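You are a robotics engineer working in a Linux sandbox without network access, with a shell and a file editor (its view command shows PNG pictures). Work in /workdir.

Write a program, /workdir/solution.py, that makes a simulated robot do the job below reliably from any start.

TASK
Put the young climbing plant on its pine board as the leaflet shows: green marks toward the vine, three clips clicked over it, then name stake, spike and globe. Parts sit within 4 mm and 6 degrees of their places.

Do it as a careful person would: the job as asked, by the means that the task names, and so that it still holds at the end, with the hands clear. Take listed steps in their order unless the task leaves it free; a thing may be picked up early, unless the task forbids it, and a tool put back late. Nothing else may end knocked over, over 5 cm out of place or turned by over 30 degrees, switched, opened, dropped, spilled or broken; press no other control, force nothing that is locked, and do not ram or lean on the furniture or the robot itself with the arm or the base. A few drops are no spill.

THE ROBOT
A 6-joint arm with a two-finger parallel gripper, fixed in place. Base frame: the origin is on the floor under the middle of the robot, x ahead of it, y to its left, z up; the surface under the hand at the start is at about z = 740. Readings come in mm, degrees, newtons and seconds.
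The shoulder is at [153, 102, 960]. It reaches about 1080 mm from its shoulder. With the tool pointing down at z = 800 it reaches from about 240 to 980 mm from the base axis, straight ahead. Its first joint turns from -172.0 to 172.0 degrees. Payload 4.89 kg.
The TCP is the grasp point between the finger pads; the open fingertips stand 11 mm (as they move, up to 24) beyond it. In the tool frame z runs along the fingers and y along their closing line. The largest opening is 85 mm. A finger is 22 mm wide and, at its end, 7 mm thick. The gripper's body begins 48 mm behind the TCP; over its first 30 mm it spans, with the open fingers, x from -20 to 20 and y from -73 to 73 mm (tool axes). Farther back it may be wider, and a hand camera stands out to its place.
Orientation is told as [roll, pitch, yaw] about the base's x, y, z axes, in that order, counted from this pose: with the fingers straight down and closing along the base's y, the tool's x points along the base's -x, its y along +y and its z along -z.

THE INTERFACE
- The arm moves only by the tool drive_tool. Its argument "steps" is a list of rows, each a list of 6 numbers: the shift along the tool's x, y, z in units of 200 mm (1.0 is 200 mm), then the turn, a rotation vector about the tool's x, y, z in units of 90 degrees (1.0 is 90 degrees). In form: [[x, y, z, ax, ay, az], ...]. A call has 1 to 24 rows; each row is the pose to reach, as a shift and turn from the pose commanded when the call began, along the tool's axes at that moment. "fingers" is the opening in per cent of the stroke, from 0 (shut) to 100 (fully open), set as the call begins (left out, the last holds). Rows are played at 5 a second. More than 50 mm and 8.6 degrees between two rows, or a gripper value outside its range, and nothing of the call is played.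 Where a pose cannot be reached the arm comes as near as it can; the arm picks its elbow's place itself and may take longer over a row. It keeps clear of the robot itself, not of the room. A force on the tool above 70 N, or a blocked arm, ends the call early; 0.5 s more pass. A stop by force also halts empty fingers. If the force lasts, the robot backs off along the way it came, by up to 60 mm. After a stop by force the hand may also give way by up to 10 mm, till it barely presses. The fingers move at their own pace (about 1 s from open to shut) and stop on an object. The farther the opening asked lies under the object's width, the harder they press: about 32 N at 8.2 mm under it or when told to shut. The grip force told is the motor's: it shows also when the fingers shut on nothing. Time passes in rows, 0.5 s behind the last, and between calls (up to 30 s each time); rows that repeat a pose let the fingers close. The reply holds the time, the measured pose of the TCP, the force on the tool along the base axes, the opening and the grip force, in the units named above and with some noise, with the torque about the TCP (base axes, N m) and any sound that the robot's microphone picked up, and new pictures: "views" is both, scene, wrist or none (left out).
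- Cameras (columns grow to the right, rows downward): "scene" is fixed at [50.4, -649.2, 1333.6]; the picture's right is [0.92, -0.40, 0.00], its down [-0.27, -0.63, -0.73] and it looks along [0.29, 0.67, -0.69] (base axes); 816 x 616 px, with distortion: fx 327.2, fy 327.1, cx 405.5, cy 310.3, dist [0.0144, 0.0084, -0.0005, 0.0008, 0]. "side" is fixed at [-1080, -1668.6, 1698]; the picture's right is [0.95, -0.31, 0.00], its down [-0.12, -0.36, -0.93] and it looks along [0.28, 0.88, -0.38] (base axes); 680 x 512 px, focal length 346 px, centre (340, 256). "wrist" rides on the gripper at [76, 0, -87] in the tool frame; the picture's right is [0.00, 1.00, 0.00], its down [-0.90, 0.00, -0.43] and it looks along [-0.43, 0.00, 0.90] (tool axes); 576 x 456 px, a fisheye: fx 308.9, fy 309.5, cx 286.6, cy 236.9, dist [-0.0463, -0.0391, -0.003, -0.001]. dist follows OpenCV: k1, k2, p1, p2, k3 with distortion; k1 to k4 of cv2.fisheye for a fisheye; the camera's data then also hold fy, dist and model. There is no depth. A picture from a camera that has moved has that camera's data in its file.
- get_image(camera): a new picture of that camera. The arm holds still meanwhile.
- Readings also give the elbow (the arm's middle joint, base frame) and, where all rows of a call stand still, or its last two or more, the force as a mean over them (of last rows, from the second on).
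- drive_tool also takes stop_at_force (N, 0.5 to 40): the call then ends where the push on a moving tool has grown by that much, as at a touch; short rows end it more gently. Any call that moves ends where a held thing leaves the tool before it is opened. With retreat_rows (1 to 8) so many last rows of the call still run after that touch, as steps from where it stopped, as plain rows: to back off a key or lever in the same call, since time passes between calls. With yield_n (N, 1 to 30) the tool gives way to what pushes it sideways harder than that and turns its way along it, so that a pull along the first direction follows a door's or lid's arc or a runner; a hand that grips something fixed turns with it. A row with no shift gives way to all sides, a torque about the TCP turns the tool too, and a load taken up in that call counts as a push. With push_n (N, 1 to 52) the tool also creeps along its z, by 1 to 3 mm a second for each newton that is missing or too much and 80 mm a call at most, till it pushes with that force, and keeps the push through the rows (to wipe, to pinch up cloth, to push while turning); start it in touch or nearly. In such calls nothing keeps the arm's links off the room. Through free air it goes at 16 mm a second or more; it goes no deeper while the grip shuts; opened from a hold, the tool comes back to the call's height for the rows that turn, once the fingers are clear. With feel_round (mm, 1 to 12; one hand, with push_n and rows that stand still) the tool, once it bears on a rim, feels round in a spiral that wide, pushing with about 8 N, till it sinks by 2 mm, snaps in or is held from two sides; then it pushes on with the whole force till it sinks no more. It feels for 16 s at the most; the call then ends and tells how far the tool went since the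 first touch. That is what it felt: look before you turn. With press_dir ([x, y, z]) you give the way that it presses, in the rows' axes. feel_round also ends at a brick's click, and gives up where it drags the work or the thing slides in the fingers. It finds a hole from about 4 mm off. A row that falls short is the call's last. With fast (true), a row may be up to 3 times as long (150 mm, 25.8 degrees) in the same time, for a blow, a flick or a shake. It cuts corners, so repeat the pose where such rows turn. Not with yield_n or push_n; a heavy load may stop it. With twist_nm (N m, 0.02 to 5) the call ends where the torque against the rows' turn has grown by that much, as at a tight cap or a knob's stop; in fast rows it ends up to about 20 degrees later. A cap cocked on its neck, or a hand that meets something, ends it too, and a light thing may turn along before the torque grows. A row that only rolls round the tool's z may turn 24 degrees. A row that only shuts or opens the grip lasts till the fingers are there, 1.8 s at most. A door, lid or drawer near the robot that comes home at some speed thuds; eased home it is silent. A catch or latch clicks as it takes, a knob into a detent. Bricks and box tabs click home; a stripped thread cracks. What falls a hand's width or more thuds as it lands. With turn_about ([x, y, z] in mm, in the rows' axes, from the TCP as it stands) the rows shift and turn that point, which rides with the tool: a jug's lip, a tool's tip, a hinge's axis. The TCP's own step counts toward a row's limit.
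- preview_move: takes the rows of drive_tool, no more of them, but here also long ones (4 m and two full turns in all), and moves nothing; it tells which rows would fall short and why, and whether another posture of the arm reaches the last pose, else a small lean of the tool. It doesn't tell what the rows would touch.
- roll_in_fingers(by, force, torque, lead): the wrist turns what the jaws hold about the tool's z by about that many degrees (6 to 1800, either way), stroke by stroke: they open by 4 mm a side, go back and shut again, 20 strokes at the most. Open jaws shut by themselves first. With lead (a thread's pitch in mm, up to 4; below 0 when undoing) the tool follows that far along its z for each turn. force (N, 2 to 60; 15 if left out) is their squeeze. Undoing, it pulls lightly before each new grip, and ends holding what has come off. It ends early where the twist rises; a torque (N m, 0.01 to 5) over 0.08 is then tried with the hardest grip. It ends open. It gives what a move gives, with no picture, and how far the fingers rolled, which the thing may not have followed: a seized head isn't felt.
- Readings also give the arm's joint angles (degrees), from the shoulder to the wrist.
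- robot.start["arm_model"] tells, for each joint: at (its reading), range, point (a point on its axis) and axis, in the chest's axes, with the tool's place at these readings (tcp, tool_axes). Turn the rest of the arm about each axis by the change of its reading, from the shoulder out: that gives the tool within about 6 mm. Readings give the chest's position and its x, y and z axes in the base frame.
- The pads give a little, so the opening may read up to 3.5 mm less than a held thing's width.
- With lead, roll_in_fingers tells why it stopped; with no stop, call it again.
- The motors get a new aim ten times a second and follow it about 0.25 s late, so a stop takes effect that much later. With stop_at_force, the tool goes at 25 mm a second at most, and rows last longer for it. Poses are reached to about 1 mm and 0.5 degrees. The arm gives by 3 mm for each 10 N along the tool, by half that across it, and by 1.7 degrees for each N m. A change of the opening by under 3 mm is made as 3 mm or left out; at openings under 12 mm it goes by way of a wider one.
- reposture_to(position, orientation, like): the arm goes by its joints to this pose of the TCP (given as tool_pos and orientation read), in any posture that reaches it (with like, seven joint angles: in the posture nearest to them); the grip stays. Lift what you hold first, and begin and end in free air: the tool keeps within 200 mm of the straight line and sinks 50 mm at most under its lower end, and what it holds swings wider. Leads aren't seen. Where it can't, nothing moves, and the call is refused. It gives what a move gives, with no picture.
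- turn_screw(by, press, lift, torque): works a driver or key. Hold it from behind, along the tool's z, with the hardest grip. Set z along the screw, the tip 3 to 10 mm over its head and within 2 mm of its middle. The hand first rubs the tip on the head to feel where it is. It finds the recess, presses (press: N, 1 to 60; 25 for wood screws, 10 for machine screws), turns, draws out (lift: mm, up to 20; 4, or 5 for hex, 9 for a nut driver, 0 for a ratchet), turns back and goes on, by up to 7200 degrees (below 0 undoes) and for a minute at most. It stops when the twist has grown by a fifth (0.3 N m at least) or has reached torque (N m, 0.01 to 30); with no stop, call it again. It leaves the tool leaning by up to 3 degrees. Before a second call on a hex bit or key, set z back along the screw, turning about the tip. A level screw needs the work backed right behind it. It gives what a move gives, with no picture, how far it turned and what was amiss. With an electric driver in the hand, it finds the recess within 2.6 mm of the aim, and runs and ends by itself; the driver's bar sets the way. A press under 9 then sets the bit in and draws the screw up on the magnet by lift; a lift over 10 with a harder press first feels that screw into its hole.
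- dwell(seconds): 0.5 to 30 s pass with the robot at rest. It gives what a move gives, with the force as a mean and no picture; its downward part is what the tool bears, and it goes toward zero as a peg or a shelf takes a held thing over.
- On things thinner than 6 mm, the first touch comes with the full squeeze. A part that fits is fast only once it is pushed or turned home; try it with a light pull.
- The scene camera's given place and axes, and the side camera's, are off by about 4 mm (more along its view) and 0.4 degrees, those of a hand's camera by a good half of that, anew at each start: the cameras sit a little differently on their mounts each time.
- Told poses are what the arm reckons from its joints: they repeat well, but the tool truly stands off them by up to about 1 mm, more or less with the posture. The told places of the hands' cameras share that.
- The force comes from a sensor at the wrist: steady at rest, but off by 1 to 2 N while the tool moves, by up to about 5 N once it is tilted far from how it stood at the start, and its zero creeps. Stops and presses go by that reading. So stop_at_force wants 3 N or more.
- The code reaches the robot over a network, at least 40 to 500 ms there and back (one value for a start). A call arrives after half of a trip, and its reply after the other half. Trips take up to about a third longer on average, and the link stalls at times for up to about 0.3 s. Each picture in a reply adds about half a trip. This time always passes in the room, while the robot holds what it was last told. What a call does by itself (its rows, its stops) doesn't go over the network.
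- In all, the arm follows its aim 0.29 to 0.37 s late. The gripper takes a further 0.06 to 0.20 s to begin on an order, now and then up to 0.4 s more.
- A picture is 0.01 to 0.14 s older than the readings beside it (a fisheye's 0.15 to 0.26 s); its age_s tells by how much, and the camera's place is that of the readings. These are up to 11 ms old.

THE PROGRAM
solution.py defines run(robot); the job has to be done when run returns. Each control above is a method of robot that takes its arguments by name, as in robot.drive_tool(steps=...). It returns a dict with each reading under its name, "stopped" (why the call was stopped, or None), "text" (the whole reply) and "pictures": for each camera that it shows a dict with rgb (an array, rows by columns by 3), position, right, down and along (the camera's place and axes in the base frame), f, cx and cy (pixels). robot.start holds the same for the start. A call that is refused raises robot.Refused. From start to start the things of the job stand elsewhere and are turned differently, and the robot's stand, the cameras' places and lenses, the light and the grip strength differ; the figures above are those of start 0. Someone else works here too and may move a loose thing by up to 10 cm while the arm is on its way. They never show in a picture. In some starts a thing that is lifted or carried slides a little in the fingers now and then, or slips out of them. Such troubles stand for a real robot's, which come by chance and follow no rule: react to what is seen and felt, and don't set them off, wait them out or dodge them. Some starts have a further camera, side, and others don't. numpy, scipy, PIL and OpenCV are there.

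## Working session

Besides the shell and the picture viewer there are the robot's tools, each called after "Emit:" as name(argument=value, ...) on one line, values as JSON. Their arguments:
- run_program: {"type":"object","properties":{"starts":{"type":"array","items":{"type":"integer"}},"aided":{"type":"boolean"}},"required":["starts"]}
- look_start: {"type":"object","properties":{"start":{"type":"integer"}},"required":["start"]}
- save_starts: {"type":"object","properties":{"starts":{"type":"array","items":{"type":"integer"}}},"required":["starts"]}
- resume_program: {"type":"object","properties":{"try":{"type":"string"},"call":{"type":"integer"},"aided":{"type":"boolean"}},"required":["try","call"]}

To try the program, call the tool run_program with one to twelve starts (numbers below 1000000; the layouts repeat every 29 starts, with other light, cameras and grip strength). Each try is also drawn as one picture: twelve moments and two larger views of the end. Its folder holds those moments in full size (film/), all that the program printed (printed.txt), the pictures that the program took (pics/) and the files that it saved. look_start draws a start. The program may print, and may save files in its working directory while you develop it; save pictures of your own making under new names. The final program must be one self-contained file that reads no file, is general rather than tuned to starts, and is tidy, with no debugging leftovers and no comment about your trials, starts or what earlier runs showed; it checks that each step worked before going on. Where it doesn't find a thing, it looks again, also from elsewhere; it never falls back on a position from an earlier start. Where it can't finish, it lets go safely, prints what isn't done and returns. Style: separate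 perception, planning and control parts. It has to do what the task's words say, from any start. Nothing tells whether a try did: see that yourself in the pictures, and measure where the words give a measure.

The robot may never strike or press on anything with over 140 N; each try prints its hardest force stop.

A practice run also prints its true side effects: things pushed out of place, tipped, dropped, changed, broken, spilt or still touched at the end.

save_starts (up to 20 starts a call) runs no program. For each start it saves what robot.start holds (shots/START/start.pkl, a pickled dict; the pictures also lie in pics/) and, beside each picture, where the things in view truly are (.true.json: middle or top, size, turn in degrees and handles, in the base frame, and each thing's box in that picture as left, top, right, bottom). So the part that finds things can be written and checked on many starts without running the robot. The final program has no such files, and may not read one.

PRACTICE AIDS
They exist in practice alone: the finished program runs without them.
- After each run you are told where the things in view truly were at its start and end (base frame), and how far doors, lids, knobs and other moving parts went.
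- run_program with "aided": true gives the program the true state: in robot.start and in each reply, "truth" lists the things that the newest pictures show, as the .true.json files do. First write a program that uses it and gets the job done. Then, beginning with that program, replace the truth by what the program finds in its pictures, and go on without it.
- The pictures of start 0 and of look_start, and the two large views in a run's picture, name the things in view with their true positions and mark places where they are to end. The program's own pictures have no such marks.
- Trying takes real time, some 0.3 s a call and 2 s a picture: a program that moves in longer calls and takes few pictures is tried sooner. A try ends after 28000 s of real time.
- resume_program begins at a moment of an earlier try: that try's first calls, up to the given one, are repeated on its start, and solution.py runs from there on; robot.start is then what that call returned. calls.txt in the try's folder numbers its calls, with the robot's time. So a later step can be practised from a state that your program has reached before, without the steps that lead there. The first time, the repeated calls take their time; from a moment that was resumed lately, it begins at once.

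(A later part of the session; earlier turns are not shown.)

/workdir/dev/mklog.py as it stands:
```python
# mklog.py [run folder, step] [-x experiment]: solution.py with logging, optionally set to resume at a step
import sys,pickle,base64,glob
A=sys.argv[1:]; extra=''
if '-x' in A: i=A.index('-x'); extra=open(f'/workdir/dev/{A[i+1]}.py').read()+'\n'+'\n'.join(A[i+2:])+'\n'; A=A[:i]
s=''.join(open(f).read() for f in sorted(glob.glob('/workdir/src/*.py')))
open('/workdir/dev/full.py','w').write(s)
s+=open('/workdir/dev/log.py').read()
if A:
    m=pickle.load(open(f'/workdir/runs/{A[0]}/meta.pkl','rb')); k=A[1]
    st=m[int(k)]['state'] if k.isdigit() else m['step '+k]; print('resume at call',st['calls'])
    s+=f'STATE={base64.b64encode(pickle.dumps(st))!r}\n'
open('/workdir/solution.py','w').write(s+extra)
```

```bash
cd /workdir && export OMP_NUM_THREADS=1 OPENBLAS_NUM_THREADS=1; (timeout 570 python3 dev/fake.py $(seq 10 14) > /tmp/f1.txt 2>&1 & timeout 570 python3 dev/fake.py $(seq 24 28) > /tmp/f2.txt 2>&1; wait); cat /tmp/f1.txt /tmp/f2.txt | cut -c1-200
```

```text
10 225c 77p 512s cpu 54 POT 0mm yaw101 room25 cl1:s15/13 cl2:s0/11 bo:0/40 pl:0/34 cl1:0/21 cl2:0/21 cl3:s1/40 cl3:0/15 st:0/46 sp:0/13 gl:0/29 
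11 214c 73p 487s cpu 46 POT 0mm yaw95 room25 bo:0/48 pl:0/34 cl1:0/21 cl2:s1/23 cl2:0/21 cl3:s26/13 cl3:0/21 st:0/22 sp:0/13 gl:0/35 
12 217c 73p 500s cpu 59 POT 35mm yaw92 room25 cl2:s17/16 bo:0/30 pl:0/34 cl1:0/18 cl2:0/21 cl3:s29/28 cl3:0/21 st:4b/10 sp:0/52 gl:0/31 
13 230c 80p 518s cpu 54 POT 0mm yaw89 room25 cl1:s42/3 cl2:s1/13 bo:1/48 pl:0/34 cl1:0/21 cl2:0/21 cl3:0/21 sp:s0/19 st:0/46 sp:0/15 gl:2/23 
14 225c 78p 508s cpu 59 POT 35mm yaw92 room25 cl1:s1/21 cl2:s1/29 bo:0/36 pl:0/34 cl1:0/21 cl2:0/21 cl3:3/19 st:0/46 sp:s2/60 sp:0/27 gl:0/31 
24 214c 73p 501s cpu 55 POT 0mm yaw116 room25 cl1:s42/7 bo:1/47 pl:0/34 cl1:0/21 cl2:0/21 cl3:s56/14 cl3:0/15 st:0/12 sp:0/48 gl:0/30 
25 215c 73p 484s cpu 55 POT 0mm yaw95 room25 cl3:s5/11 bo:0/48 pl:0/34 cl1:1/36 cl2:0/21 cl3:s47/12 cl3:0/21 st:0/46 sp:0/25 gl:0/30 
26 212c 73p 488s cpu 59 POT 35mm yaw89 room20 cl2:s1/12 bo:0/33 pl:0/34 cl1:0/21 cl2:0/21 cl3:s24/11 cl3:0/21 st:0/41 sp:0/19 gl:0/29 
27 200c 69p 451s cpu 50 POT 0mm yaw95 room25 cl2:s15/31 bo:0/47 pl:0/34 cl1:0/21 cl2:0/21 cl3:0/21 st:0/46 sp:0/25 gl:0/13 
28 225c 77p 519s cpu 62 POT 0mm yaw89 room12 cl2:s27/19 cl3:s1/31 bo:0/36 pl:0/34 cl1:0/21 cl2:0/21 cl3:s12/12 cl3:0/21 st:0/46 sp:0/52 gl:0/23 
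```

```bash
cd /workdir && python3 dev/mklog.py && python3 -c "import solution" && cat dev/sum.sh | head -20
```

```text
#!/bin/bash
# sum.sh RUN: troubles and oddities of each start
for d in /workdir/runs/$1_start*; do echo "== ${d##*_}: $(grep -c 'PICK ' $d/printed.txt) picks; $(grep -E 'PICK ' $d/printed.txt | sed -E 's/.*PICK ([a-zA-Z]+( [123])?) ?(s?r?[0-9]*).*/\1:\3/' | tr '\n' ' ')"; grep -v '^\[' $d/printed.txt | grep -v '^ *$' | head -12; grep -E 'SITS.*False|out of reach|FALLEN' $d/printed.txt | cut -c1-200 | head -6; done
```

Emit:
run_program(starts=[183,196,200,202,212,215,217,203,210,218], aided=true)

```text
start 183: the program ran to its end; ended at 778 s after 376 calls; force stops 0; side effects: none; picture: runs/105_start183/film.png
truly, at the start (base frame, mm): filled nursery pot middle [754.0, 244.0, 811.0], turned 166.0 degrees; notched pine board middle [581.0, 494.0, 767.0], turned 0.0 degrees; young climbing plant middle [729.0, 535.0, 918.0], turned -90.0 degrees; white name stake middle [603.0, -66.0, 797.0], turned -90.0 degrees; clay watering spike middle [537.0, 235.0, 788.0], turned 13.0 degrees; blue watering globe middle [730.0, -80.0, 797.0], turned 98.0 degrees; green vine clip middle [624.0, 425.0, 756.0], turned -48.0 degrees; green vine clip middle [534.0, 362.0, 756.0], turned 156.0 degrees; green vine clip middle [579.0, -136.0, 756.0], turned -165.0 degrees
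truly, at the end (base frame, mm): filled nursery pot middle [719.0, 235.0, 811.0], turned 33.0 degrees; notched pine board middle [703.0, 260.0, 979.0], turned 33.0 degrees; young climbing plant middle [722.0, 228.0, 980.0], turned 33.0 degrees; white name stake middle [698.0, 182.0, 868.0], turned 34.0 degrees; clay watering spike middle [773.0, 238.0, 843.0], turned 138.0 degrees; blue watering globe middle [774.0, 238.0, 892.0], turned -130.0 degrees; green vine clip middle [710.0, 249.0, 924.0], turned 33.0 degrees; green vine clip middle [710.0, 249.0, 994.0], turned 33.0 degrees; green vine clip middle [710.0, 249.0, 1064.0], turned 33.0 degrees
sert<seat F [-3.2  3.5  1.8] w 47.6 g 13.9 p [774.8, 225.7, 921.7] stopped in row 9: the force on the tool changed by as much as was aske
[373 769s]  move grip<release<insert F [-3.4  3.6  1.1] w 56.4 g 0.2 p [774.8, 225.7, 921.7] 
[375 771s] track pot ok 0.92/56 e[-1.1  1.2  0.6] y0.4 t0/0 sits<seat
[375 771s] track spike ok 0.99/37 e[-0.4  0.2 -1.1] y0.0 t0/0 sits<seat
[375 771s] track globe ok 0.85/115 e[-1.6  2.4 -0.3] y0.0 t2/0 sits<seat
[375 771s] SITS globe True [1.2 2.2]
[376 778s]  move rise<stand_clear F [ 0.1  0.3 -0.6] w 56.4 g 0.0 p [605.9, 132.5, 1259.9] 
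[376 778s] END cpu 150

start 196: the program ran to its end; ended at 798 s after 367 calls; force stops 0; side effects: none; picture: runs/105_start196/film.png
truly, at the start (base frame, mm): filled nursery pot middle [600.0, -106.0, 811.0], turned 32.0 degrees; notched pine board middle [420.0, 142.0, 767.0], turned 1.0 degrees; young climbing plant middle [568.0, 184.0, 918.0], turned -89.0 degrees; white name stake middle [448.0, -418.0, 797.0], turned -89.0 degrees; clay watering spike middle [562.0, -284.0, 788.0], turned -175.0 degrees; blue watering globe middle [605.0, -417.0, 797.0], turned -125.0 degrees; green vine clip middle [666.0, -308.0, 756.0], turned -126.0 degrees; green vine clip middle [414.0, -161.0, 756.0], turned 98.0 degrees; green vine clip middle [478.0, -377.0, 756.0], turned -64.0 degrees; staking kit board middle [534.0, -66.0, 761.0], turned -89.0 degrees; staking leaflet middle [876.0, -248.0, 873.0], turned -77.0 degrees
truly, at the end (base frame, mm): filled nursery pot middle [634.0, -109.0, 811.0], turned -13.0 degrees; notched pine board middle [640.0, -80.0, 979.0], turned -13.0 degrees; young climbing plant middle [631.0, -117.0, 980.0], turned -12.0 degrees; white name stake middle [581.0, -131.0, 868.0], turned -12.0 degrees; clay watering spike middle [674.0, -147.0, 843.0], turned -53.0 degrees; blue watering globe middle [675.0, -148.0, 892.0], turned -23.0 degrees; green vine clip middle [638.0, -92.0, 924.0], turned -13.0 degrees; green vine clip middle [638.0, -92.0, 994.0], turned -13.0 degrees; green vine clip middle [638.0, -93.0, 1064.0], turned -13.0 degrees
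nsert<seat F [-0.4 -0.6  0.6] w 47.5 g 23.5 p [669.0, -156.5, 945.0] 
[363 788s]  move line<insert<seat F [-0.3 -0.1  2.7] w 47.5 g 23.8 p [669.6, -156.4, 921.0] stopped in row 9: the force on the tool changed by as much as was aske
[364 790s]  move grip<release<insert F [-0.6 -0.3  2. ] w 56.5 g 0.1 p [669.5, -156.5, 921.0] 
[366 793s] track pot ok 0.92/56 e[1.8 0.5 0.8] y0.9 t0/0 sits<seat
[366 793s] track spike ok 1.0/37 e[ 2.   0.3 -0.7] y0.0 t1/0 sits<seat
[366 793s] track globe ok 0.86/116 e[ 2.3  1.6 -0.2] y0.0 t1/0 sits<seat
[366 793s] SITS globe True [1.2 1.1]
[367 798s] END cpu 139

start 200: the program ran to its end; ended at 819 s after 365 calls; force stops 0; side effects: none; picture: runs/105_start200/film.png
truly, at the start (base frame, mm): filled nursery pot middle [583.0, -202.0, 811.0], turned 138.0 degrees; notched pine board middle [415.0, 42.0, 767.0], turned 2.0 degrees; young climbing plant middle [561.0, 87.0, 918.0], turned -88.0 degrees; white name stake middle [452.0, -517.0, 797.0], turned -88.0 degrees; clay watering spike middle [572.0, -396.0, 788.0], turned 4.0 degrees; blue watering globe middle [527.0, -568.0, 797.0], turned 133.0 degrees; green vine clip middle [446.0, -422.0, 756.0], turned -81.0 degrees; green vine clip middle [490.0, -368.0, 756.0], turned 27.0 degrees; green vine clip middle [407.0, -547.0, 756.0], turned -168.0 degrees; staking kit board middle [532.0, -164.0, 761.0], turned -88.0 degrees; staking leaflet middle [878.0, -340.0, 873.0], turned -106.0 degrees
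truly, at the end (base frame, mm): filled nursery pot middle [615.0, -208.0, 811.0], turned -23.0 degrees; notched pine board middle [627.0, -180.0, 979.0], turned -23.0 degrees; young climbing plant middle [613.0, -215.0, 980.0], turned -23.0 degrees; white name stake middle [559.0, -219.0, 868.0], turned -23.0 degrees; clay watering spike middle [648.0, -252.0, 843.0], turned 116.0 degrees; blue watering globe middle [649.0, -252.0, 892.0], turned -120.0 degrees; green vine clip middle [622.0, -192.0, 994.0], turned -23.0 degrees; green vine clip middle [622.0, -192.0, 924.0], turned -23.0 degrees; green vine clip middle [622.0, -192.0, 1064.0], turned -23.0 degrees
truly, parts that move: mailer right front ear turns from 90 (shut) to 0 (open) degrees: -0 at the start, -0 to -0 on the way, -0 at the end; mailer right inner wall turns from 90 (shut) to 0 (open) degrees: 0 at the start, 0 to 0 on the way, 0 at the end; mailer front wall turns from 90 (shut) to 0 (open) degrees: 0 at the start, 0 to 0 on the way, 0 at the end; mailer left inner wall turns from 90 (shut) to 0 (open) degrees: 0 at the start, 0 to 0 on the way, 0 at the end; mailer left outer wall turns from 90 (shut) to 0 (open) degrees: -0 at the start, -0 to -0 on the way, -0 at the end
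nsert<seat F [ 1.2  0.3 -1.3] w 47.6 g 25.1 p [640.3, -260.8, 944.2] 
[361 809s]  move line<insert<seat F [1.8 0.4 0.5] w 47.6 g 25.3 p [640.1, -260.9, 920.6] stopped in row 9: the force on the tool changed by as much as was aske
[362 811s]  move grip<release<insert F [ 1.5  0.5 -0.3] w 56.4 g 0.1 p [640.1, -260.9, 920.6] 
[364 813s] track pot ok 0.98/51 e[ 1.6  1.1 -0. ] y0.6 t0/0 sits<seat
[364 813s] track spike ok 1.0/36 e[ 1.3  0.4 -1.1] y0.0 t0/0 sits<seat
[364 813s] track globe ok 0.88/113 e[ 2.6  1.9 -0.8] y0.0 t3/0 sits<seat
[364 813s] SITS globe True [1.2 3. ]
[365 819s] END cpu 132

start 202: the program ran to its end; ended at 945 s after 475 calls; force stops 0; side effects: none; picture: runs/105_start202/film.png
truly, at the start (base frame, mm): filled nursery pot middle [595.0, 246.0, 811.0], turned 28.0 degrees; notched pine board middle [332.0, 262.0, 767.0], turned 45.0 degrees; young climbing plant middle [409.0, 395.0, 918.0], turned -45.0 degrees; white name stake middle [741.0, -122.0, 797.0], turned -45.0 degrees; clay watering spike middle [671.0, -4.0, 788.0], turned 36.0 degrees; blue watering globe middle [862.0, -11.0, 797.0], turned 81.0 degrees; green vine clip middle [794.0, -136.0, 756.0], turned -164.0 degrees; green vine clip middle [752.0, 120.0, 756.0], turned -105.0 degrees; green vine clip middle [624.0, 79.0, 756.0], turned 57.0 degrees
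truly, at the end (base frame, mm): filled nursery pot middle [591.0, 249.0, 811.0], turned 24.0 degrees; notched pine board middle [579.0, 277.0, 979.0], turned 24.0 degrees; young climbing plant middle [593.0, 241.0, 980.0], turned 25.0 degrees; white name stake middle [561.0, 199.0, 868.0], turned 24.0 degrees; clay watering spike middle [645.0, 244.0, 843.0], turned 166.0 degrees; blue watering globe middle [645.0, 244.0, 892.0], turned -170.0 degrees; green vine clip middle [584.0, 265.0, 1064.0], turned 24.0 degrees; green vine clip middle [584.0, 265.0, 994.0], turned 24.0 degrees; green vine clip middle [584.0, 265.0, 924.0], turned 24.0 degrees
nsert<seat F [-0.5 -0.3  0. ] w 47.5 g 11.4 p [645.9, 231.6, 945.0] 
[471 936s]  move line<insert<seat F [-1.2 -0.7  1.6] w 47.5 g 11.7 p [645.8, 232.1, 921.5] stopped in row 9: the force on the tool changed by as much as was aske
[472 938s]  move grip<release<insert F [-1.2 -0.6  0.5] w 56.8 g 0.1 p [645.8, 232.0, 921.5] 
[474 940s] track pot ok 0.94/53 e[-1.3  1.3  0.6] y1.0 t0/0 sits<seat
[474 940s] track spike ok 1.0/36 e[-0.4  0.  -1. ] y0.0 t0/0 sits<seat
[474 940s] track globe ok 0.86/117 e[-0.5  2.8 -0.7] y0.0 t3/0 sits<seat
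[474 940s] SITS globe True [0.5 2.9]
[475 944s] END cpu 168

start 212: the program ran to its end; ended at 932 s after 403 calls; force stops 0; side effects: none; picture: runs/105_start212/film.png
truly, at the start (base frame, mm): filled nursery pot middle [754.0, 244.0, 811.0], turned 166.0 degrees; notched pine board middle [581.0, 494.0, 767.0], turned 0.0 degrees; young climbing plant middle [729.0, 535.0, 918.0], turned -90.0 degrees; white name stake middle [603.0, -66.0, 797.0], turned -90.0 degrees; clay watering spike middle [537.0, 235.0, 788.0], turned 13.0 degrees; blue watering globe middle [730.0, -80.0, 797.0], turned 98.0 degrees; green vine clip middle [624.0, 425.0, 756.0], turned -48.0 degrees; green vine clip middle [534.0, 363.0, 756.0], turned 156.0 degrees; green vine clip middle [579.0, -136.0, 756.0], turned -165.0 degrees
truly, at the end (base frame, mm): filled nursery pot middle [720.0, 235.0, 811.0], turned 33.0 degrees; notched pine board middle [704.0, 260.0, 979.0], turned 33.0 degrees; young climbing plant middle [724.0, 228.0, 980.0], turned 33.0 degrees; white name stake middle [699.0, 182.0, 868.0], turned 33.0 degrees; clay watering spike middle [775.0, 238.0, 843.0], turned 137.0 degrees; blue watering globe middle [775.0, 239.0, 892.0], turned -130.0 degrees; green vine clip middle [711.0, 249.0, 924.0], turned 33.0 degrees; green vine clip middle [711.0, 249.0, 994.0], turned 33.0 degrees; green vine clip middle [711.0, 249.0, 1064.0], turned 33.0 degrees
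nsert<seat F [ 1.1 -1.3 -3.7] w 47.6 g 19.6 p [777.7, 225.4, 943.8] 
[399 922s]  move line<insert<seat F [ 1.6 -0.8 -2.3] w 47.6 g 19.5 p [778.0, 225.4, 920.0] stopped in row 8: the force on the tool changed by as much as was aske
[400 924s]  move grip<release<insert F [ 1.5 -0.8 -2.4] w 56.4 g 0.0 p [778.0, 225.4, 920.0] 
[402 926s] track pot ok 0.96/50 e[-0.3  1.4  0.2] y0.4 t0/0 sits<seat
[402 926s] track spike ok 1.0/36 e[ 0.1  0.  -1. ] y0.0 t1/0 sits<seat
[402 926s] track globe ok 0.73/113 e[-0.1  3.1 -1.1] y0.0 t4/0 sits<seat
[402 926s] SITS globe True [0.9 4.1]
[403 932s] END cpu 189

start 215: the program ran to its end; ended at 1127 s after 288 calls; force stops 0; side effects: cl board on the floor; picture: runs/105_start215/film.png
truly, at the start (base frame, mm): filled nursery pot middle [599.0, -198.0, 811.0], turned -55.0 degrees; notched pine board middle [420.0, 50.0, 767.0], turned 0.0 degrees; young climbing plant middle [568.0, 90.0, 918.0], turned -90.0 degrees; white name stake middle [438.0, -510.0, 797.0], turned -90.0 degrees; clay watering spike middle [436.0, -454.0, 788.0], turned -10.0 degrees; blue watering globe middle [550.0, -545.0, 797.0], turned -175.0 degrees; green vine clip middle [674.0, -406.0, 756.0], turned -89.0 degrees; green vine clip middle [525.0, -381.0, 756.0], turned 20.0 degrees; green vine clip middle [447.0, -590.0, 753.0], turned 104.0 degrees; staking kit board middle [530.0, -160.0, 761.0], turned -90.0 degrees
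truly, at the end (base frame, mm): filled nursery pot middle [633.0, -212.0, 811.0], turned -19.0 degrees; notched pine board middle [226.0, -94.0, 6.0], turned 153.0 degrees; young climbing plant middle [568.0, 90.0, 918.0], turned -90.0 degrees; white name stake middle [438.0, -510.0, 797.0], turned -90.0 degrees; clay watering spike middle [436.0, -454.0, 788.0], turned -10.0 degrees; blue watering globe middle [550.0, -545.0, 797.0], turned -175.0 degrees; green vine clip middle [468.0, -239.0, 756.0], turned -87.0 degrees; green vine clip middle [467.0, -362.0, 756.0], turned -98.0 degrees; green vine clip middle [447.0, -590.0, 753.0], turned 104.0 degrees
<take
[263 998s] track board NO 0.33/202 e[ 188.8 -223.6  895.8] y-63.8 t51/0 locate<take
[263 998s] find board NO 0/0  refind<locate
[263 998s] FALLEN board NO 0.08/195  refind<locate
[271 1030s] find board NO 0/0  refind<search
[271 1030s] FALLEN board NO 0.15/156  refind<search
[279 1063s] find board NO 0/0  refind<search
[279 1063s] FALLEN board NO 0.08/160  refind<search
[287 1097s] find board NO 0.16/37  refind<search
[287 1097s] FALLEN board NO 0/0  refind<search
board: could not find the board
Not done: board, plant, clip 1, clip 2, clip 3, stake, spike, globe
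[288 1127s] END cpu 761

start 217: the program ran to its end; ended at 890 s after 424 calls; force stops 0; side effects: none; picture: runs/105_start217/film.png
truly, at the start (base frame, mm): filled nursery pot middle [575.0, -260.0, 811.0], turned -90.0 degrees; notched pine board middle [420.0, -50.0, 767.0], turned 0.0 degrees; young climbing plant middle [568.0, -10.0, 918.0], turned -90.0 degrees; white name stake middle [438.0, -610.0, 797.0], turned -90.0 degrees; clay watering spike middle [450.0, -718.0, 754.0], turned -176.0 degrees; blue watering globe middle [569.0, -598.0, 797.0], turned 139.0 degrees; green vine clip middle [478.0, -409.0, 756.0], turned -13.0 degrees; green vine clip middle [513.0, -499.0, 756.0], turned 96.0 degrees; green vine clip middle [396.0, -442.0, 756.0], turned 164.0 degrees
truly, at the end (base frame, mm): filled nursery pot middle [606.0, -275.0, 811.0], turned -23.0 degrees; notched pine board middle [617.0, -248.0, 979.0], turned -23.0 degrees; young climbing plant middle [603.0, -282.0, 980.0], turned -22.0 degrees; white name stake middle [550.0, -288.0, 868.0], turned -23.0 degrees; clay watering spike middle [639.0, -319.0, 843.0], turned 35.0 degrees; blue watering globe middle [640.0, -318.0, 892.0], turned -114.0 degrees; green vine clip middle [612.0, -260.0, 994.0], turned -23.0 degrees; green vine clip middle [612.0, -260.0, 1064.0], turned -23.0 degrees; green vine clip middle [612.0, -260.0, 924.0], turned -23.0 degrees
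truly, parts that move: mailer right front ear turns from 90 (shut) to 0 (open) degrees: -0 at the start, -0 to -0 on the way, -0 at the end; mailer front wall turns from 90 (shut) to 0 (open) degrees: 0 at the start, 0 to 0 on the way, 0 at the end; mailer right outer wall turns from 90 (shut) to 0 (open) degrees: -0 at the start, -0 to -0 on the way, -0 at the end; mailer right inner wall turns from 90 (shut) to 0 (open) degrees: 0 at the start, 0 to 0 on the way, 0 at the end; mailer left front ear turns from 90 (shut) to 0 (open) degrees: -0 at the start, -0 to -0 on the way, -0 at the end; mailer left inner wall turns from 90 (shut) to 0 (open) degrees: 0 at the start, 0 to 0 on the way, 0 at the end; mailer left outer wall turns from 90 (shut) to 0 (open) degrees: -0 at the start, -0 to -0 on the way, -0 at the end
sert<seat F [-1.7  0.2 -2.1] w 47.5 g 14.3 p [629.9, -327.5, 947.0] 
[420 881s]  move line<insert<seat F [-1.   0.2  0.7] w 47.5 g 13.7 p [629.9, -327.1, 922.7] stopped in row 8: the force on the tool changed by as much as was aske
[421 883s]  move grip<release<insert F [-1.3  0.7 -0.8] w 56.6 g 0.1 p [629.9, -327.1, 922.8] 
[423 885s] track pot ok 0.89/55 e[0.7 1.5 0.1] y1.0 t0/0 sits<seat
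[423 885s] track spike ok 0.95/41 e[ 0.3  0.8 -1.6] y0.0 t1/0 sits<seat
[423 885s] track globe ok 0.83/115 e[ 1.7  2.2 -1.4] y0.0 t4/0 sits<seat
[423 885s] SITS globe True [0.8 3.7]
[424 890s] END cpu 150

start 203: the program ran to its end; ended at 1210 s after 520 calls; force stops 0; side effects: none; picture: runs/105_start203/film.png
truly, at the start (base frame, mm): filled nursery pot middle [581.0, -280.0, 811.0], turned -91.0 degrees; notched pine board middle [431.0, -67.0, 767.0], turned -1.0 degrees; young climbing plant middle [580.0, -30.0, 918.0], turned -91.0 degrees; white name stake middle [435.0, -627.0, 797.0], turned -91.0 degrees; clay watering spike middle [668.0, -481.0, 788.0], turned 149.0 degrees; blue watering globe middle [529.0, -553.0, 797.0], turned -31.0 degrees; green vine clip middle [478.0, -397.0, 756.0], turned -158.0 degrees; green vine clip middle [482.0, -484.0, 756.0], turned -44.0 degrees; green vine clip middle [366.0, -450.0, 754.0], turned -92.0 degrees
truly, at the end (base frame, mm): filled nursery pot middle [586.0, -303.0, 811.0], turned -20.0 degrees; notched pine board middle [596.0, -275.0, 979.0], turned -20.0 degrees; young climbing plant middle [583.0, -311.0, 980.0], turned -21.0 degrees; white name stake middle [530.0, -319.0, 868.0], turned -20.0 degrees; clay watering spike middle [622.0, -345.0, 843.0], turned -139.0 degrees; blue watering globe middle [622.0, -345.0, 892.0], turned 79.0 degrees; green vine clip middle [591.0, -288.0, 924.0], turned -20.0 degrees; green vine clip middle [591.0, -288.0, 994.0], turned -20.0 degrees; green vine clip middle [591.0, -288.0, 1064.0], turned -20.0 degrees
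truly, parts that move: mailer right front ear turns from 90 (shut) to 0 (open) degrees: -0 at the start, -0 to -0 on the way, -0 at the end; mailer front wall turns from 90 (shut) to 0 (open) degrees: 0 at the start, 0 to 0 on the way, 0 at the end; mailer right outer wall turns from 90 (shut) to 0 (open) degrees: -0 at the start, -0 to -0 on the way, -0 at the end; mailer right inner wall turns from 90 (shut) to 0 (open) degrees: 0 at the start, 0 to 0 on the way, 0 at the end; mailer left front ear turns from 90 (shut) to 0 (open) degrees: -0 at the start, -0 to -0 on the way, -0 at the end; mailer left inner wall turns from 90 (shut) to 0 (open) degrees: 0 at the start, 0 to 0 on the way, 0 at the end; mailer left outer wall turns from 90 (shut) to 0 (open) degrees: -0 at the start, -0 to -0 on the way, -0 at the end
e<insert<seat F [0.2 1.4 2.2] w 47.5 g 9.6 p [613.9, -353.3, 945.0] 
[516 1199s]  move line<insert<seat F [0.7 1.3 3.5] w 47.5 g 9.7 p [614.2, -353.2, 921.0] stopped in row 8: the force on the tool changed by as much as was aske
[517 1201s]  move grip<release<insert F [0.4 1.4 3. ] w 56.7 g 0.1 p [614.1, -353.2, 921.0] 
[519 1204s] track pot ok 0.94/57 e[0.6 1.4 1.2] y0.7 t0/0 sits<seat
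[519 1204s] track spike ok 0.92/39 e[-0.4  0.7 -1. ] y0.0 t0/0 sits<seat
[519 1204s] track globe ok 0.86/121 e[ 1.7  2.4 -0.5] y0.0 t3/0 sits<seat
[519 1204s] SITS globe True [0.9 2.8]
[520 1210s] END cpu 183

start 210: the program ran to its end; ended at 809 s after 359 calls; force stops 0; side effects: none; picture: runs/105_start210/film.png
truly, at the start (base frame, mm): filled nursery pot middle [740.0, -162.0, 811.0], turned -19.0 degrees; notched pine board middle [578.0, 91.0, 767.0], turned 0.0 degrees; young climbing plant middle [727.0, 130.0, 918.0], turned -90.0 degrees; white name stake middle [593.0, -469.0, 797.0], turned -90.0 degrees; clay watering spike middle [579.0, -165.0, 788.0], turned 159.0 degrees; blue watering globe middle [689.0, -514.0, 797.0], turned 46.0 degrees; green vine clip middle [599.0, -529.0, 756.0], turned 22.0 degrees; green vine clip middle [621.0, -386.0, 756.0], turned -77.0 degrees; green vine clip middle [579.0, -336.0, 756.0], turned -170.0 degrees; staking kit board middle [687.0, -120.0, 761.0], turned -90.0 degrees
truly, at the end (base frame, mm): filled nursery pot middle [740.0, -161.0, 811.0], turned -19.0 degrees; notched pine board middle [750.0, -133.0, 979.0], turned -19.0 degrees; young climbing plant middle [737.0, -169.0, 980.0], turned -19.0 degrees; white name stake middle [685.0, -177.0, 868.0], turned -19.0 degrees; clay watering spike middle [776.0, -202.0, 843.0], turned -97.0 degrees; blue watering globe middle [777.0, -201.0, 892.0], turned 141.0 degrees; green vine clip middle [746.0, -145.0, 1064.0], turned -19.0 degrees; green vine clip middle [746.0, -145.0, 994.0], turned -19.0 degrees; green vine clip middle [746.0, -145.0, 924.0], turned -19.0 degrees
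sert<seat F [-0.2 -0.1  0.5] w 47.6 g 16.8 p [769.4, -210.2, 945.5] 
[355 800s]  move line<insert<seat F [-0.2  0.5  2.1] w 47.6 g 16.7 p [769.5, -210.0, 920.8] stopped in row 8: the force on the tool changed by as much as was aske
[356 802s]  move grip<release<insert F [-0.3  0.3  1.4] w 56.4 g 0.0 p [769.4, -210.0, 920.8] 
[358 804s] track pot ok 0.95/51 e[1.  0.8 0. ] y0.5 t0/0 sits<seat
[358 804s] track spike ok 0.97/39 e[ 0.5 -0.2 -0.9] y0.0 t0/0 sits<seat
[358 804s] track globe ok 0.88/113 e[ 1.1  1.1 -0.7] y0.0 t3/0 sits<seat
[358 804s] SITS globe True [0.5 2.8]
[359 809s] END cpu 120

start 218: the program ran to its end; ended at 784 s after 366 calls; force stops 0; side effects: none; picture: runs/105_start218/film.png
truly, at the start (base frame, mm): filled nursery pot middle [674.0, 45.0, 811.0], turned -149.0 degrees; notched pine board middle [403.0, 49.0, 767.0], turned 45.0 degrees; young climbing plant middle [479.0, 182.0, 918.0], turned -45.0 degrees; white name stake middle [812.0, -334.0, 797.0], turned -45.0 degrees; clay watering spike middle [798.0, -78.0, 788.0], turned -110.0 degrees; blue watering globe middle [847.0, -246.0, 797.0], turned -129.0 degrees; green vine clip middle [753.0, -385.0, 754.0], turned 151.0 degrees; green vine clip middle [764.0, -229.0, 756.0], turned 124.0 degrees; green vine clip middle [877.0, -68.0, 756.0], turned 87.0 degrees; staking kit board middle [629.0, -21.0, 761.0], turned -45.0 degrees
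truly, at the end (base frame, mm): filled nursery pot middle [675.0, 47.0, 811.0], turned 7.0 degrees; notched pine board middle [671.0, 77.0, 979.0], turned 8.0 degrees; young climbing plant middle [676.0, 39.0, 980.0], turned 8.0 degrees; white name stake middle [633.0, 8.0, 868.0], turned 7.0 degrees; clay watering spike middle [725.0, 26.0, 843.0], turned -70.0 degrees; blue watering globe middle [726.0, 26.0, 892.0], turned -23.0 degrees; green vine clip middle [673.0, 64.0, 994.0], turned 8.0 degrees; green vine clip middle [673.0, 64.0, 1064.0], turned 8.0 degrees; green vine clip middle [673.0, 64.0, 924.0], turned 8.0 degrees
truly, parts that move: mailer right front ear turns from 90 (shut) to 0 (open) degrees: -0 at the start, -0 to -0 on the way, -0 at the end; mailer front wall turns from 90 (shut) to 0 (open) degrees: 0 at the start, 0 to 0 on the way, 0 at the end; mailer left front ear turns from 90 (shut) to 0 (open) degrees: -0 at the start, -0 to -0 on the way, -0 at the end
ove line<insert<seat F [1.4 2.2 2.3] w 47.6 g 21.0 p [721.9, 13.8, 921.1] stopped in row 9: the force on the tool changed by as much as was aske
[363 776s]  move grip<release<insert F [1.4 2.4 1.4] w 56.3 g 0.1 p [721.9, 13.8, 921.1] 
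[365 778s] track pot ok 0.96/47 e[0.5 1.3 0.7] y0.3 t0/0 sits<seat
[365 778s] track spike ok 0.97/34 e[ 1.   0.5 -1. ] y0.0 t1/0 sits<seat
[365 778s] track globe ok 0.92/113 e[ 0.6  2.9 -0.6] y0.0 t3/0 sits<seat
[365 778s] SITS globe True [0.6 2.7]
[366 784s]  move rise<stand_clear F [ 0.2 -0.6 -0.6] w 56.3 g 0.0 p [618.5, -35.3, 1259.8] 
[366 784s] END cpu 129
```

```bash
cd /workdir; bash dev/sum.sh 105; grep -n "===== board" runs/105_start215/printed.txt; awk '/===== board/{f=1} f' runs/105_start215/printed.txt | head -70 | cut -c1-210
```

```text
== start183: 11 picks; clip 1:s24 clip 2:s29 board 1: plant:0 clip 1:0 clip 2:0 clip 3:s0 clip 3:0 stake:0 spike:0 globe:0 
== start196: 11 picks; clip 1:s0 clip 3:s3 board:0 plant:0 clip 1:0 clip 2:0 clip 3:s0 clip 3:0 stake 1: spike:0 globe:0 
== start200: 10 picks; clip 1:s1 board:0 plant:0 clip 1:0 clip 2:0 clip 3:s31 clip 3:0 stake:0 spike:0 globe:0 
== start202: 14 picks; clip 1:s1 clip 2:s27 board:0 plant:0 clip 1:0 clip 2:0 clip 3:s27 clip 3:s4 clip 3:0 stake 1: stake:0 stake 1: spike:0 globe:0 
clip 3: it slipped out of the fingers
stake: it slipped out of the fingers
[370 776s] SITS stake False [0.5 5.1]
== start203: 11 picks; clip 1:s0 board:0 plant:0 clip 1:0 clip 2:1 clip 2:0 clip 3:s0 clip 3:0 stake:0 spike:0 globe:0 
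clip 2: it slipped out of the fingers
clip 2: found no way to squeeze clip 2
== start210: 11 picks; clip 2:s0 clip 3:s0 board:0 plant:0 clip 1:0 clip 2:0 clip 3:s33 clip 3:0 stake:0 spike:0 globe:0 
== start212: 11 picks; clip 1:s24 clip 2:s29 board 1: plant:0 clip 1:0 clip 2:1 clip 3:s0 clip 3:0 stake:0 spike:0 globe:0 
clip 3: it slipped out of the fingers
clip 3: the board is not where it was
clip 3: the board is not where it was
[248 596s] FALLEN clip 3 NO 0.88/160  refind<search
[248 596s] FALLEN clip 3 NO 0.87/159  refind<search
== start215: 3 picks; clip 1:s17 clip 2:s0 board:0 
board: it slipped out of the fingers
board: could not find the board
board: could not find the board
board: could not find the board
board: could not find the board
Not done: board, plant, clip 1, clip 2, clip 3, stake, spike, globe
[99 236s] FALLEN board NO 0.13/260  refind<search
[99 236s] FALLEN board NO 0/0  refind<search
[107 276s] FALLEN board NO 0.12/234  refind<search
[107 276s] FALLEN board NO 0.1/226  refind<search
[115 316s] FALLEN board ok 0.48/52 0.62 e[ 173.7 -271.7  896.7] y-63.0 t50/0 up[0.14, -0.63, 0.77] refind<search
[115 316s] FALLEN board NO 0.49/51  refind<search
== start217: 13 picks; clip 2:s1 clip 3:s1 FAILED: clip 3:s1 board:0 plant:0 clip 1:3 clip 2:0 clip 3:0 stake 1: spike:s6 spike:0 globe:0 
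[341 729s] FALLEN spike NO 0.84/135  refind<locate
== start218: 10 picks; clip 2:s1 board:0 plant 1: clip 1:0 clip 2:3 clip 3:s1 clip 3:0 stake 1: spike:0 globe:0 
47:[69 168s] ===== board cpu 58
[69 168s] ===== board cpu 58
[71 171s] track board ok 0.96/254 e[ 0.2 -0.4 -1.5] y-0.1 t-0/0 look_closely<locate
[71 171s] PICK board 0 tilt 0 room 32
[72 174s]  move grip<travel<pick F [ 0.  -0.3  0.2] w 50.4 g 0.0 p [385.1, 43.9, 913.7] 
[74 178s] track board ok 0.94/163 e[-0.2 -0.6 -0.7] y-0.0 t0/0 pick<pick
[78 185s]  move line<pick<pick F [ 0.4 -1.7  0.9] w 50.4 g 0.1 p [420.1, 29.9, 777.1] 
[79 187s]  move grip<pick<pick F [ 0.6 -1.3  0.7] w 30.1 g 29.0 p [420.2, 29.5, 777.1] 
[81 189s] weigh board 0.97/121 e[-0.3 -1.2 -0.5] y0.0 t0/0 d [ 1.  -0.4 -0.5 -0.2 -0.  -0.4] pick<pick
[82 196s]  move travel<seat F [ 0.2 -0.8  0.2] w 0.0 g 19.8 p [393.7, -169.3, 870.2] stopped in row 14: the held thing left the tool; the commanded pose is now the measured one heard: thud
board: it slipped out of the fingers
[83 206s]  move line<withdraw<get_clear_of_dropped F [-0.1 -0.7  0.5] w 0.0 g 20.1 p [531.0, -44.9, 835.2] 
[99 236s] find board NO 0.28/115  refind<search
[99 236s] FALLEN board NO 0.13/260  refind<search
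[99 236s] find board NO 0/0  refind<search
[99 236s] FALLEN board NO 0/0  refind<search
[107 276s] find board NO 0/0  refind<search
[107 276s] FALLEN board NO 0.12/234  refind<search
[107 276s] find board NO 0/0  refind<search
[107 276s] FALLEN board NO 0.1/226  refind<search
[115 316s] find board NO 0.14/73  refind<search
[115 316s] FALLEN board ok 0.48/52 0.62 e[ 173.7 -271.7  896.7] y-63.0 t50/0 up[0.14, -0.63, 0.77] refind<search
[115 316s] find board NO 0.24/83  refind<search
[115 316s] FALLEN board NO 0.49/51  refind<search
[117 350s] track board NO 0.15/167 e[ 173.7 -271.7  896.7] y-63.0 t50/0 look_closely<locate
[117 350s] find board NO 0.14/252  locate<take
[123 367s] track board NO 0.24/265 e[ 173.7 -271.7  896.7] y-63.0 t50/0 locate<take
[123 367s] find board NO 0/0  refind<locate
[123 367s] FALLEN board NO 0.09/203  refind<locate
[131 400s] find board NO 0/0  refind<search
[131 400s] FALLEN board NO 0.15/158  refind<search
[139 434s] find board NO 0/0  refind<search
[139 434s] FALLEN board NO 0.11/206  refind<search
[147 471s] find board NO 0.26/36  refind<search
[147 471s] FALLEN board ok 0.0/2 0.68 e[ 188.8 -223.6  895.8] y-63.8 t51/0 up[0.24, -0.58, 0.78] refind<search
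[149 498s] track board NO 0.1/170 e[ 188.8 -223.6  895.8] y-63.8 t51/0 look_closely<locate
[149 498s] find board NO 0.13/259  locate<take
[155 514s] track board NO 0.34/196 e[ 188.8 -223.6  895.8] y-63.8 t51/0 locate<take
[155 514s] find board NO 0/0  refind<locate
[155 514s] FALLEN board NO 0.08/204  refind<locate
[163 546s] find board NO 0/0  refind<search
[163 546s] FALLEN board NO 0.16/150  refind<search
[171 585s] find board NO 0/0  refind<search
[171 585s] FALLEN board NO 0.09/206  refind<search
[179 620s] find board NO 0.23/38  refind<search
[179 620s] FALLEN board NO 0.0/1  refind<search
board: could not find the board
[181 653s] track pot ok 0.96/312 e[ 0.7 -0.6  0.3] y0.0 t0/0 look_closely<locate
[183 657s] track pot ok 0.94/300 e[ 0.6 -0.6  0.2] y0.0 t0/0 look_closely<locate
[185 660s] track board NO 0.12/161 e[ 188.8 -223.6  895.8] y-63.8 t51/0 look_closely<locate
[185 660s] find board NO 0.18/256  locate<take
[191 676s] track board NO 0.33/205 e[ 188.8 -223.6  895.8] y-63.8 t51/0 locate<take
[191 676s] find board NO 0/0  refind<locate
[191 676s] FALLEN board NO 0.1/238  refind<locate
[199 707s] find board NO 0/0  refind<search
[199 707s] FALLEN board NO 0.16/189  refind<search
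[207 742s] find board NO 0/0  refind<search
[207 742s] FALLEN board NO 0.11/145  refind<search
[215 778s] find board NO 0.19/35  refind<search
[215 778s] FALLEN board NO 0/0  refind<search
board: could not find the board
[217 811s] track pot ok 0.96/312 e[ 0.6 -0.5  0.3] y-0.1 t0/0 look_closely<locate
[219 814s] track pot ok 0.95/300 e[ 0.7 -0.5  0.3] y-0.0 t0/0 look_closely<locate
[221 817s] track board NO 0.13/159 e[ 188.8 -223.6  895.8] y-63.8 t51/0 look_closely<locate
[221 817s] find board NO 0.16/258  locate<take
[227 834s] track board NO 0.35/194 e[ 188.8 -223.6  895.8] y-63.8 t51/0 locate<take
[227 834s] find board NO 0/0  refind<locate
[227 834s] FALLEN board NO 0.09/234  refind<locate
[235 869s] find board NO 0/0  refind<search
[235 869s] FALLEN board NO 0.14/150  refind<search
[243 908s] find board NO 0/0  refind<search
```

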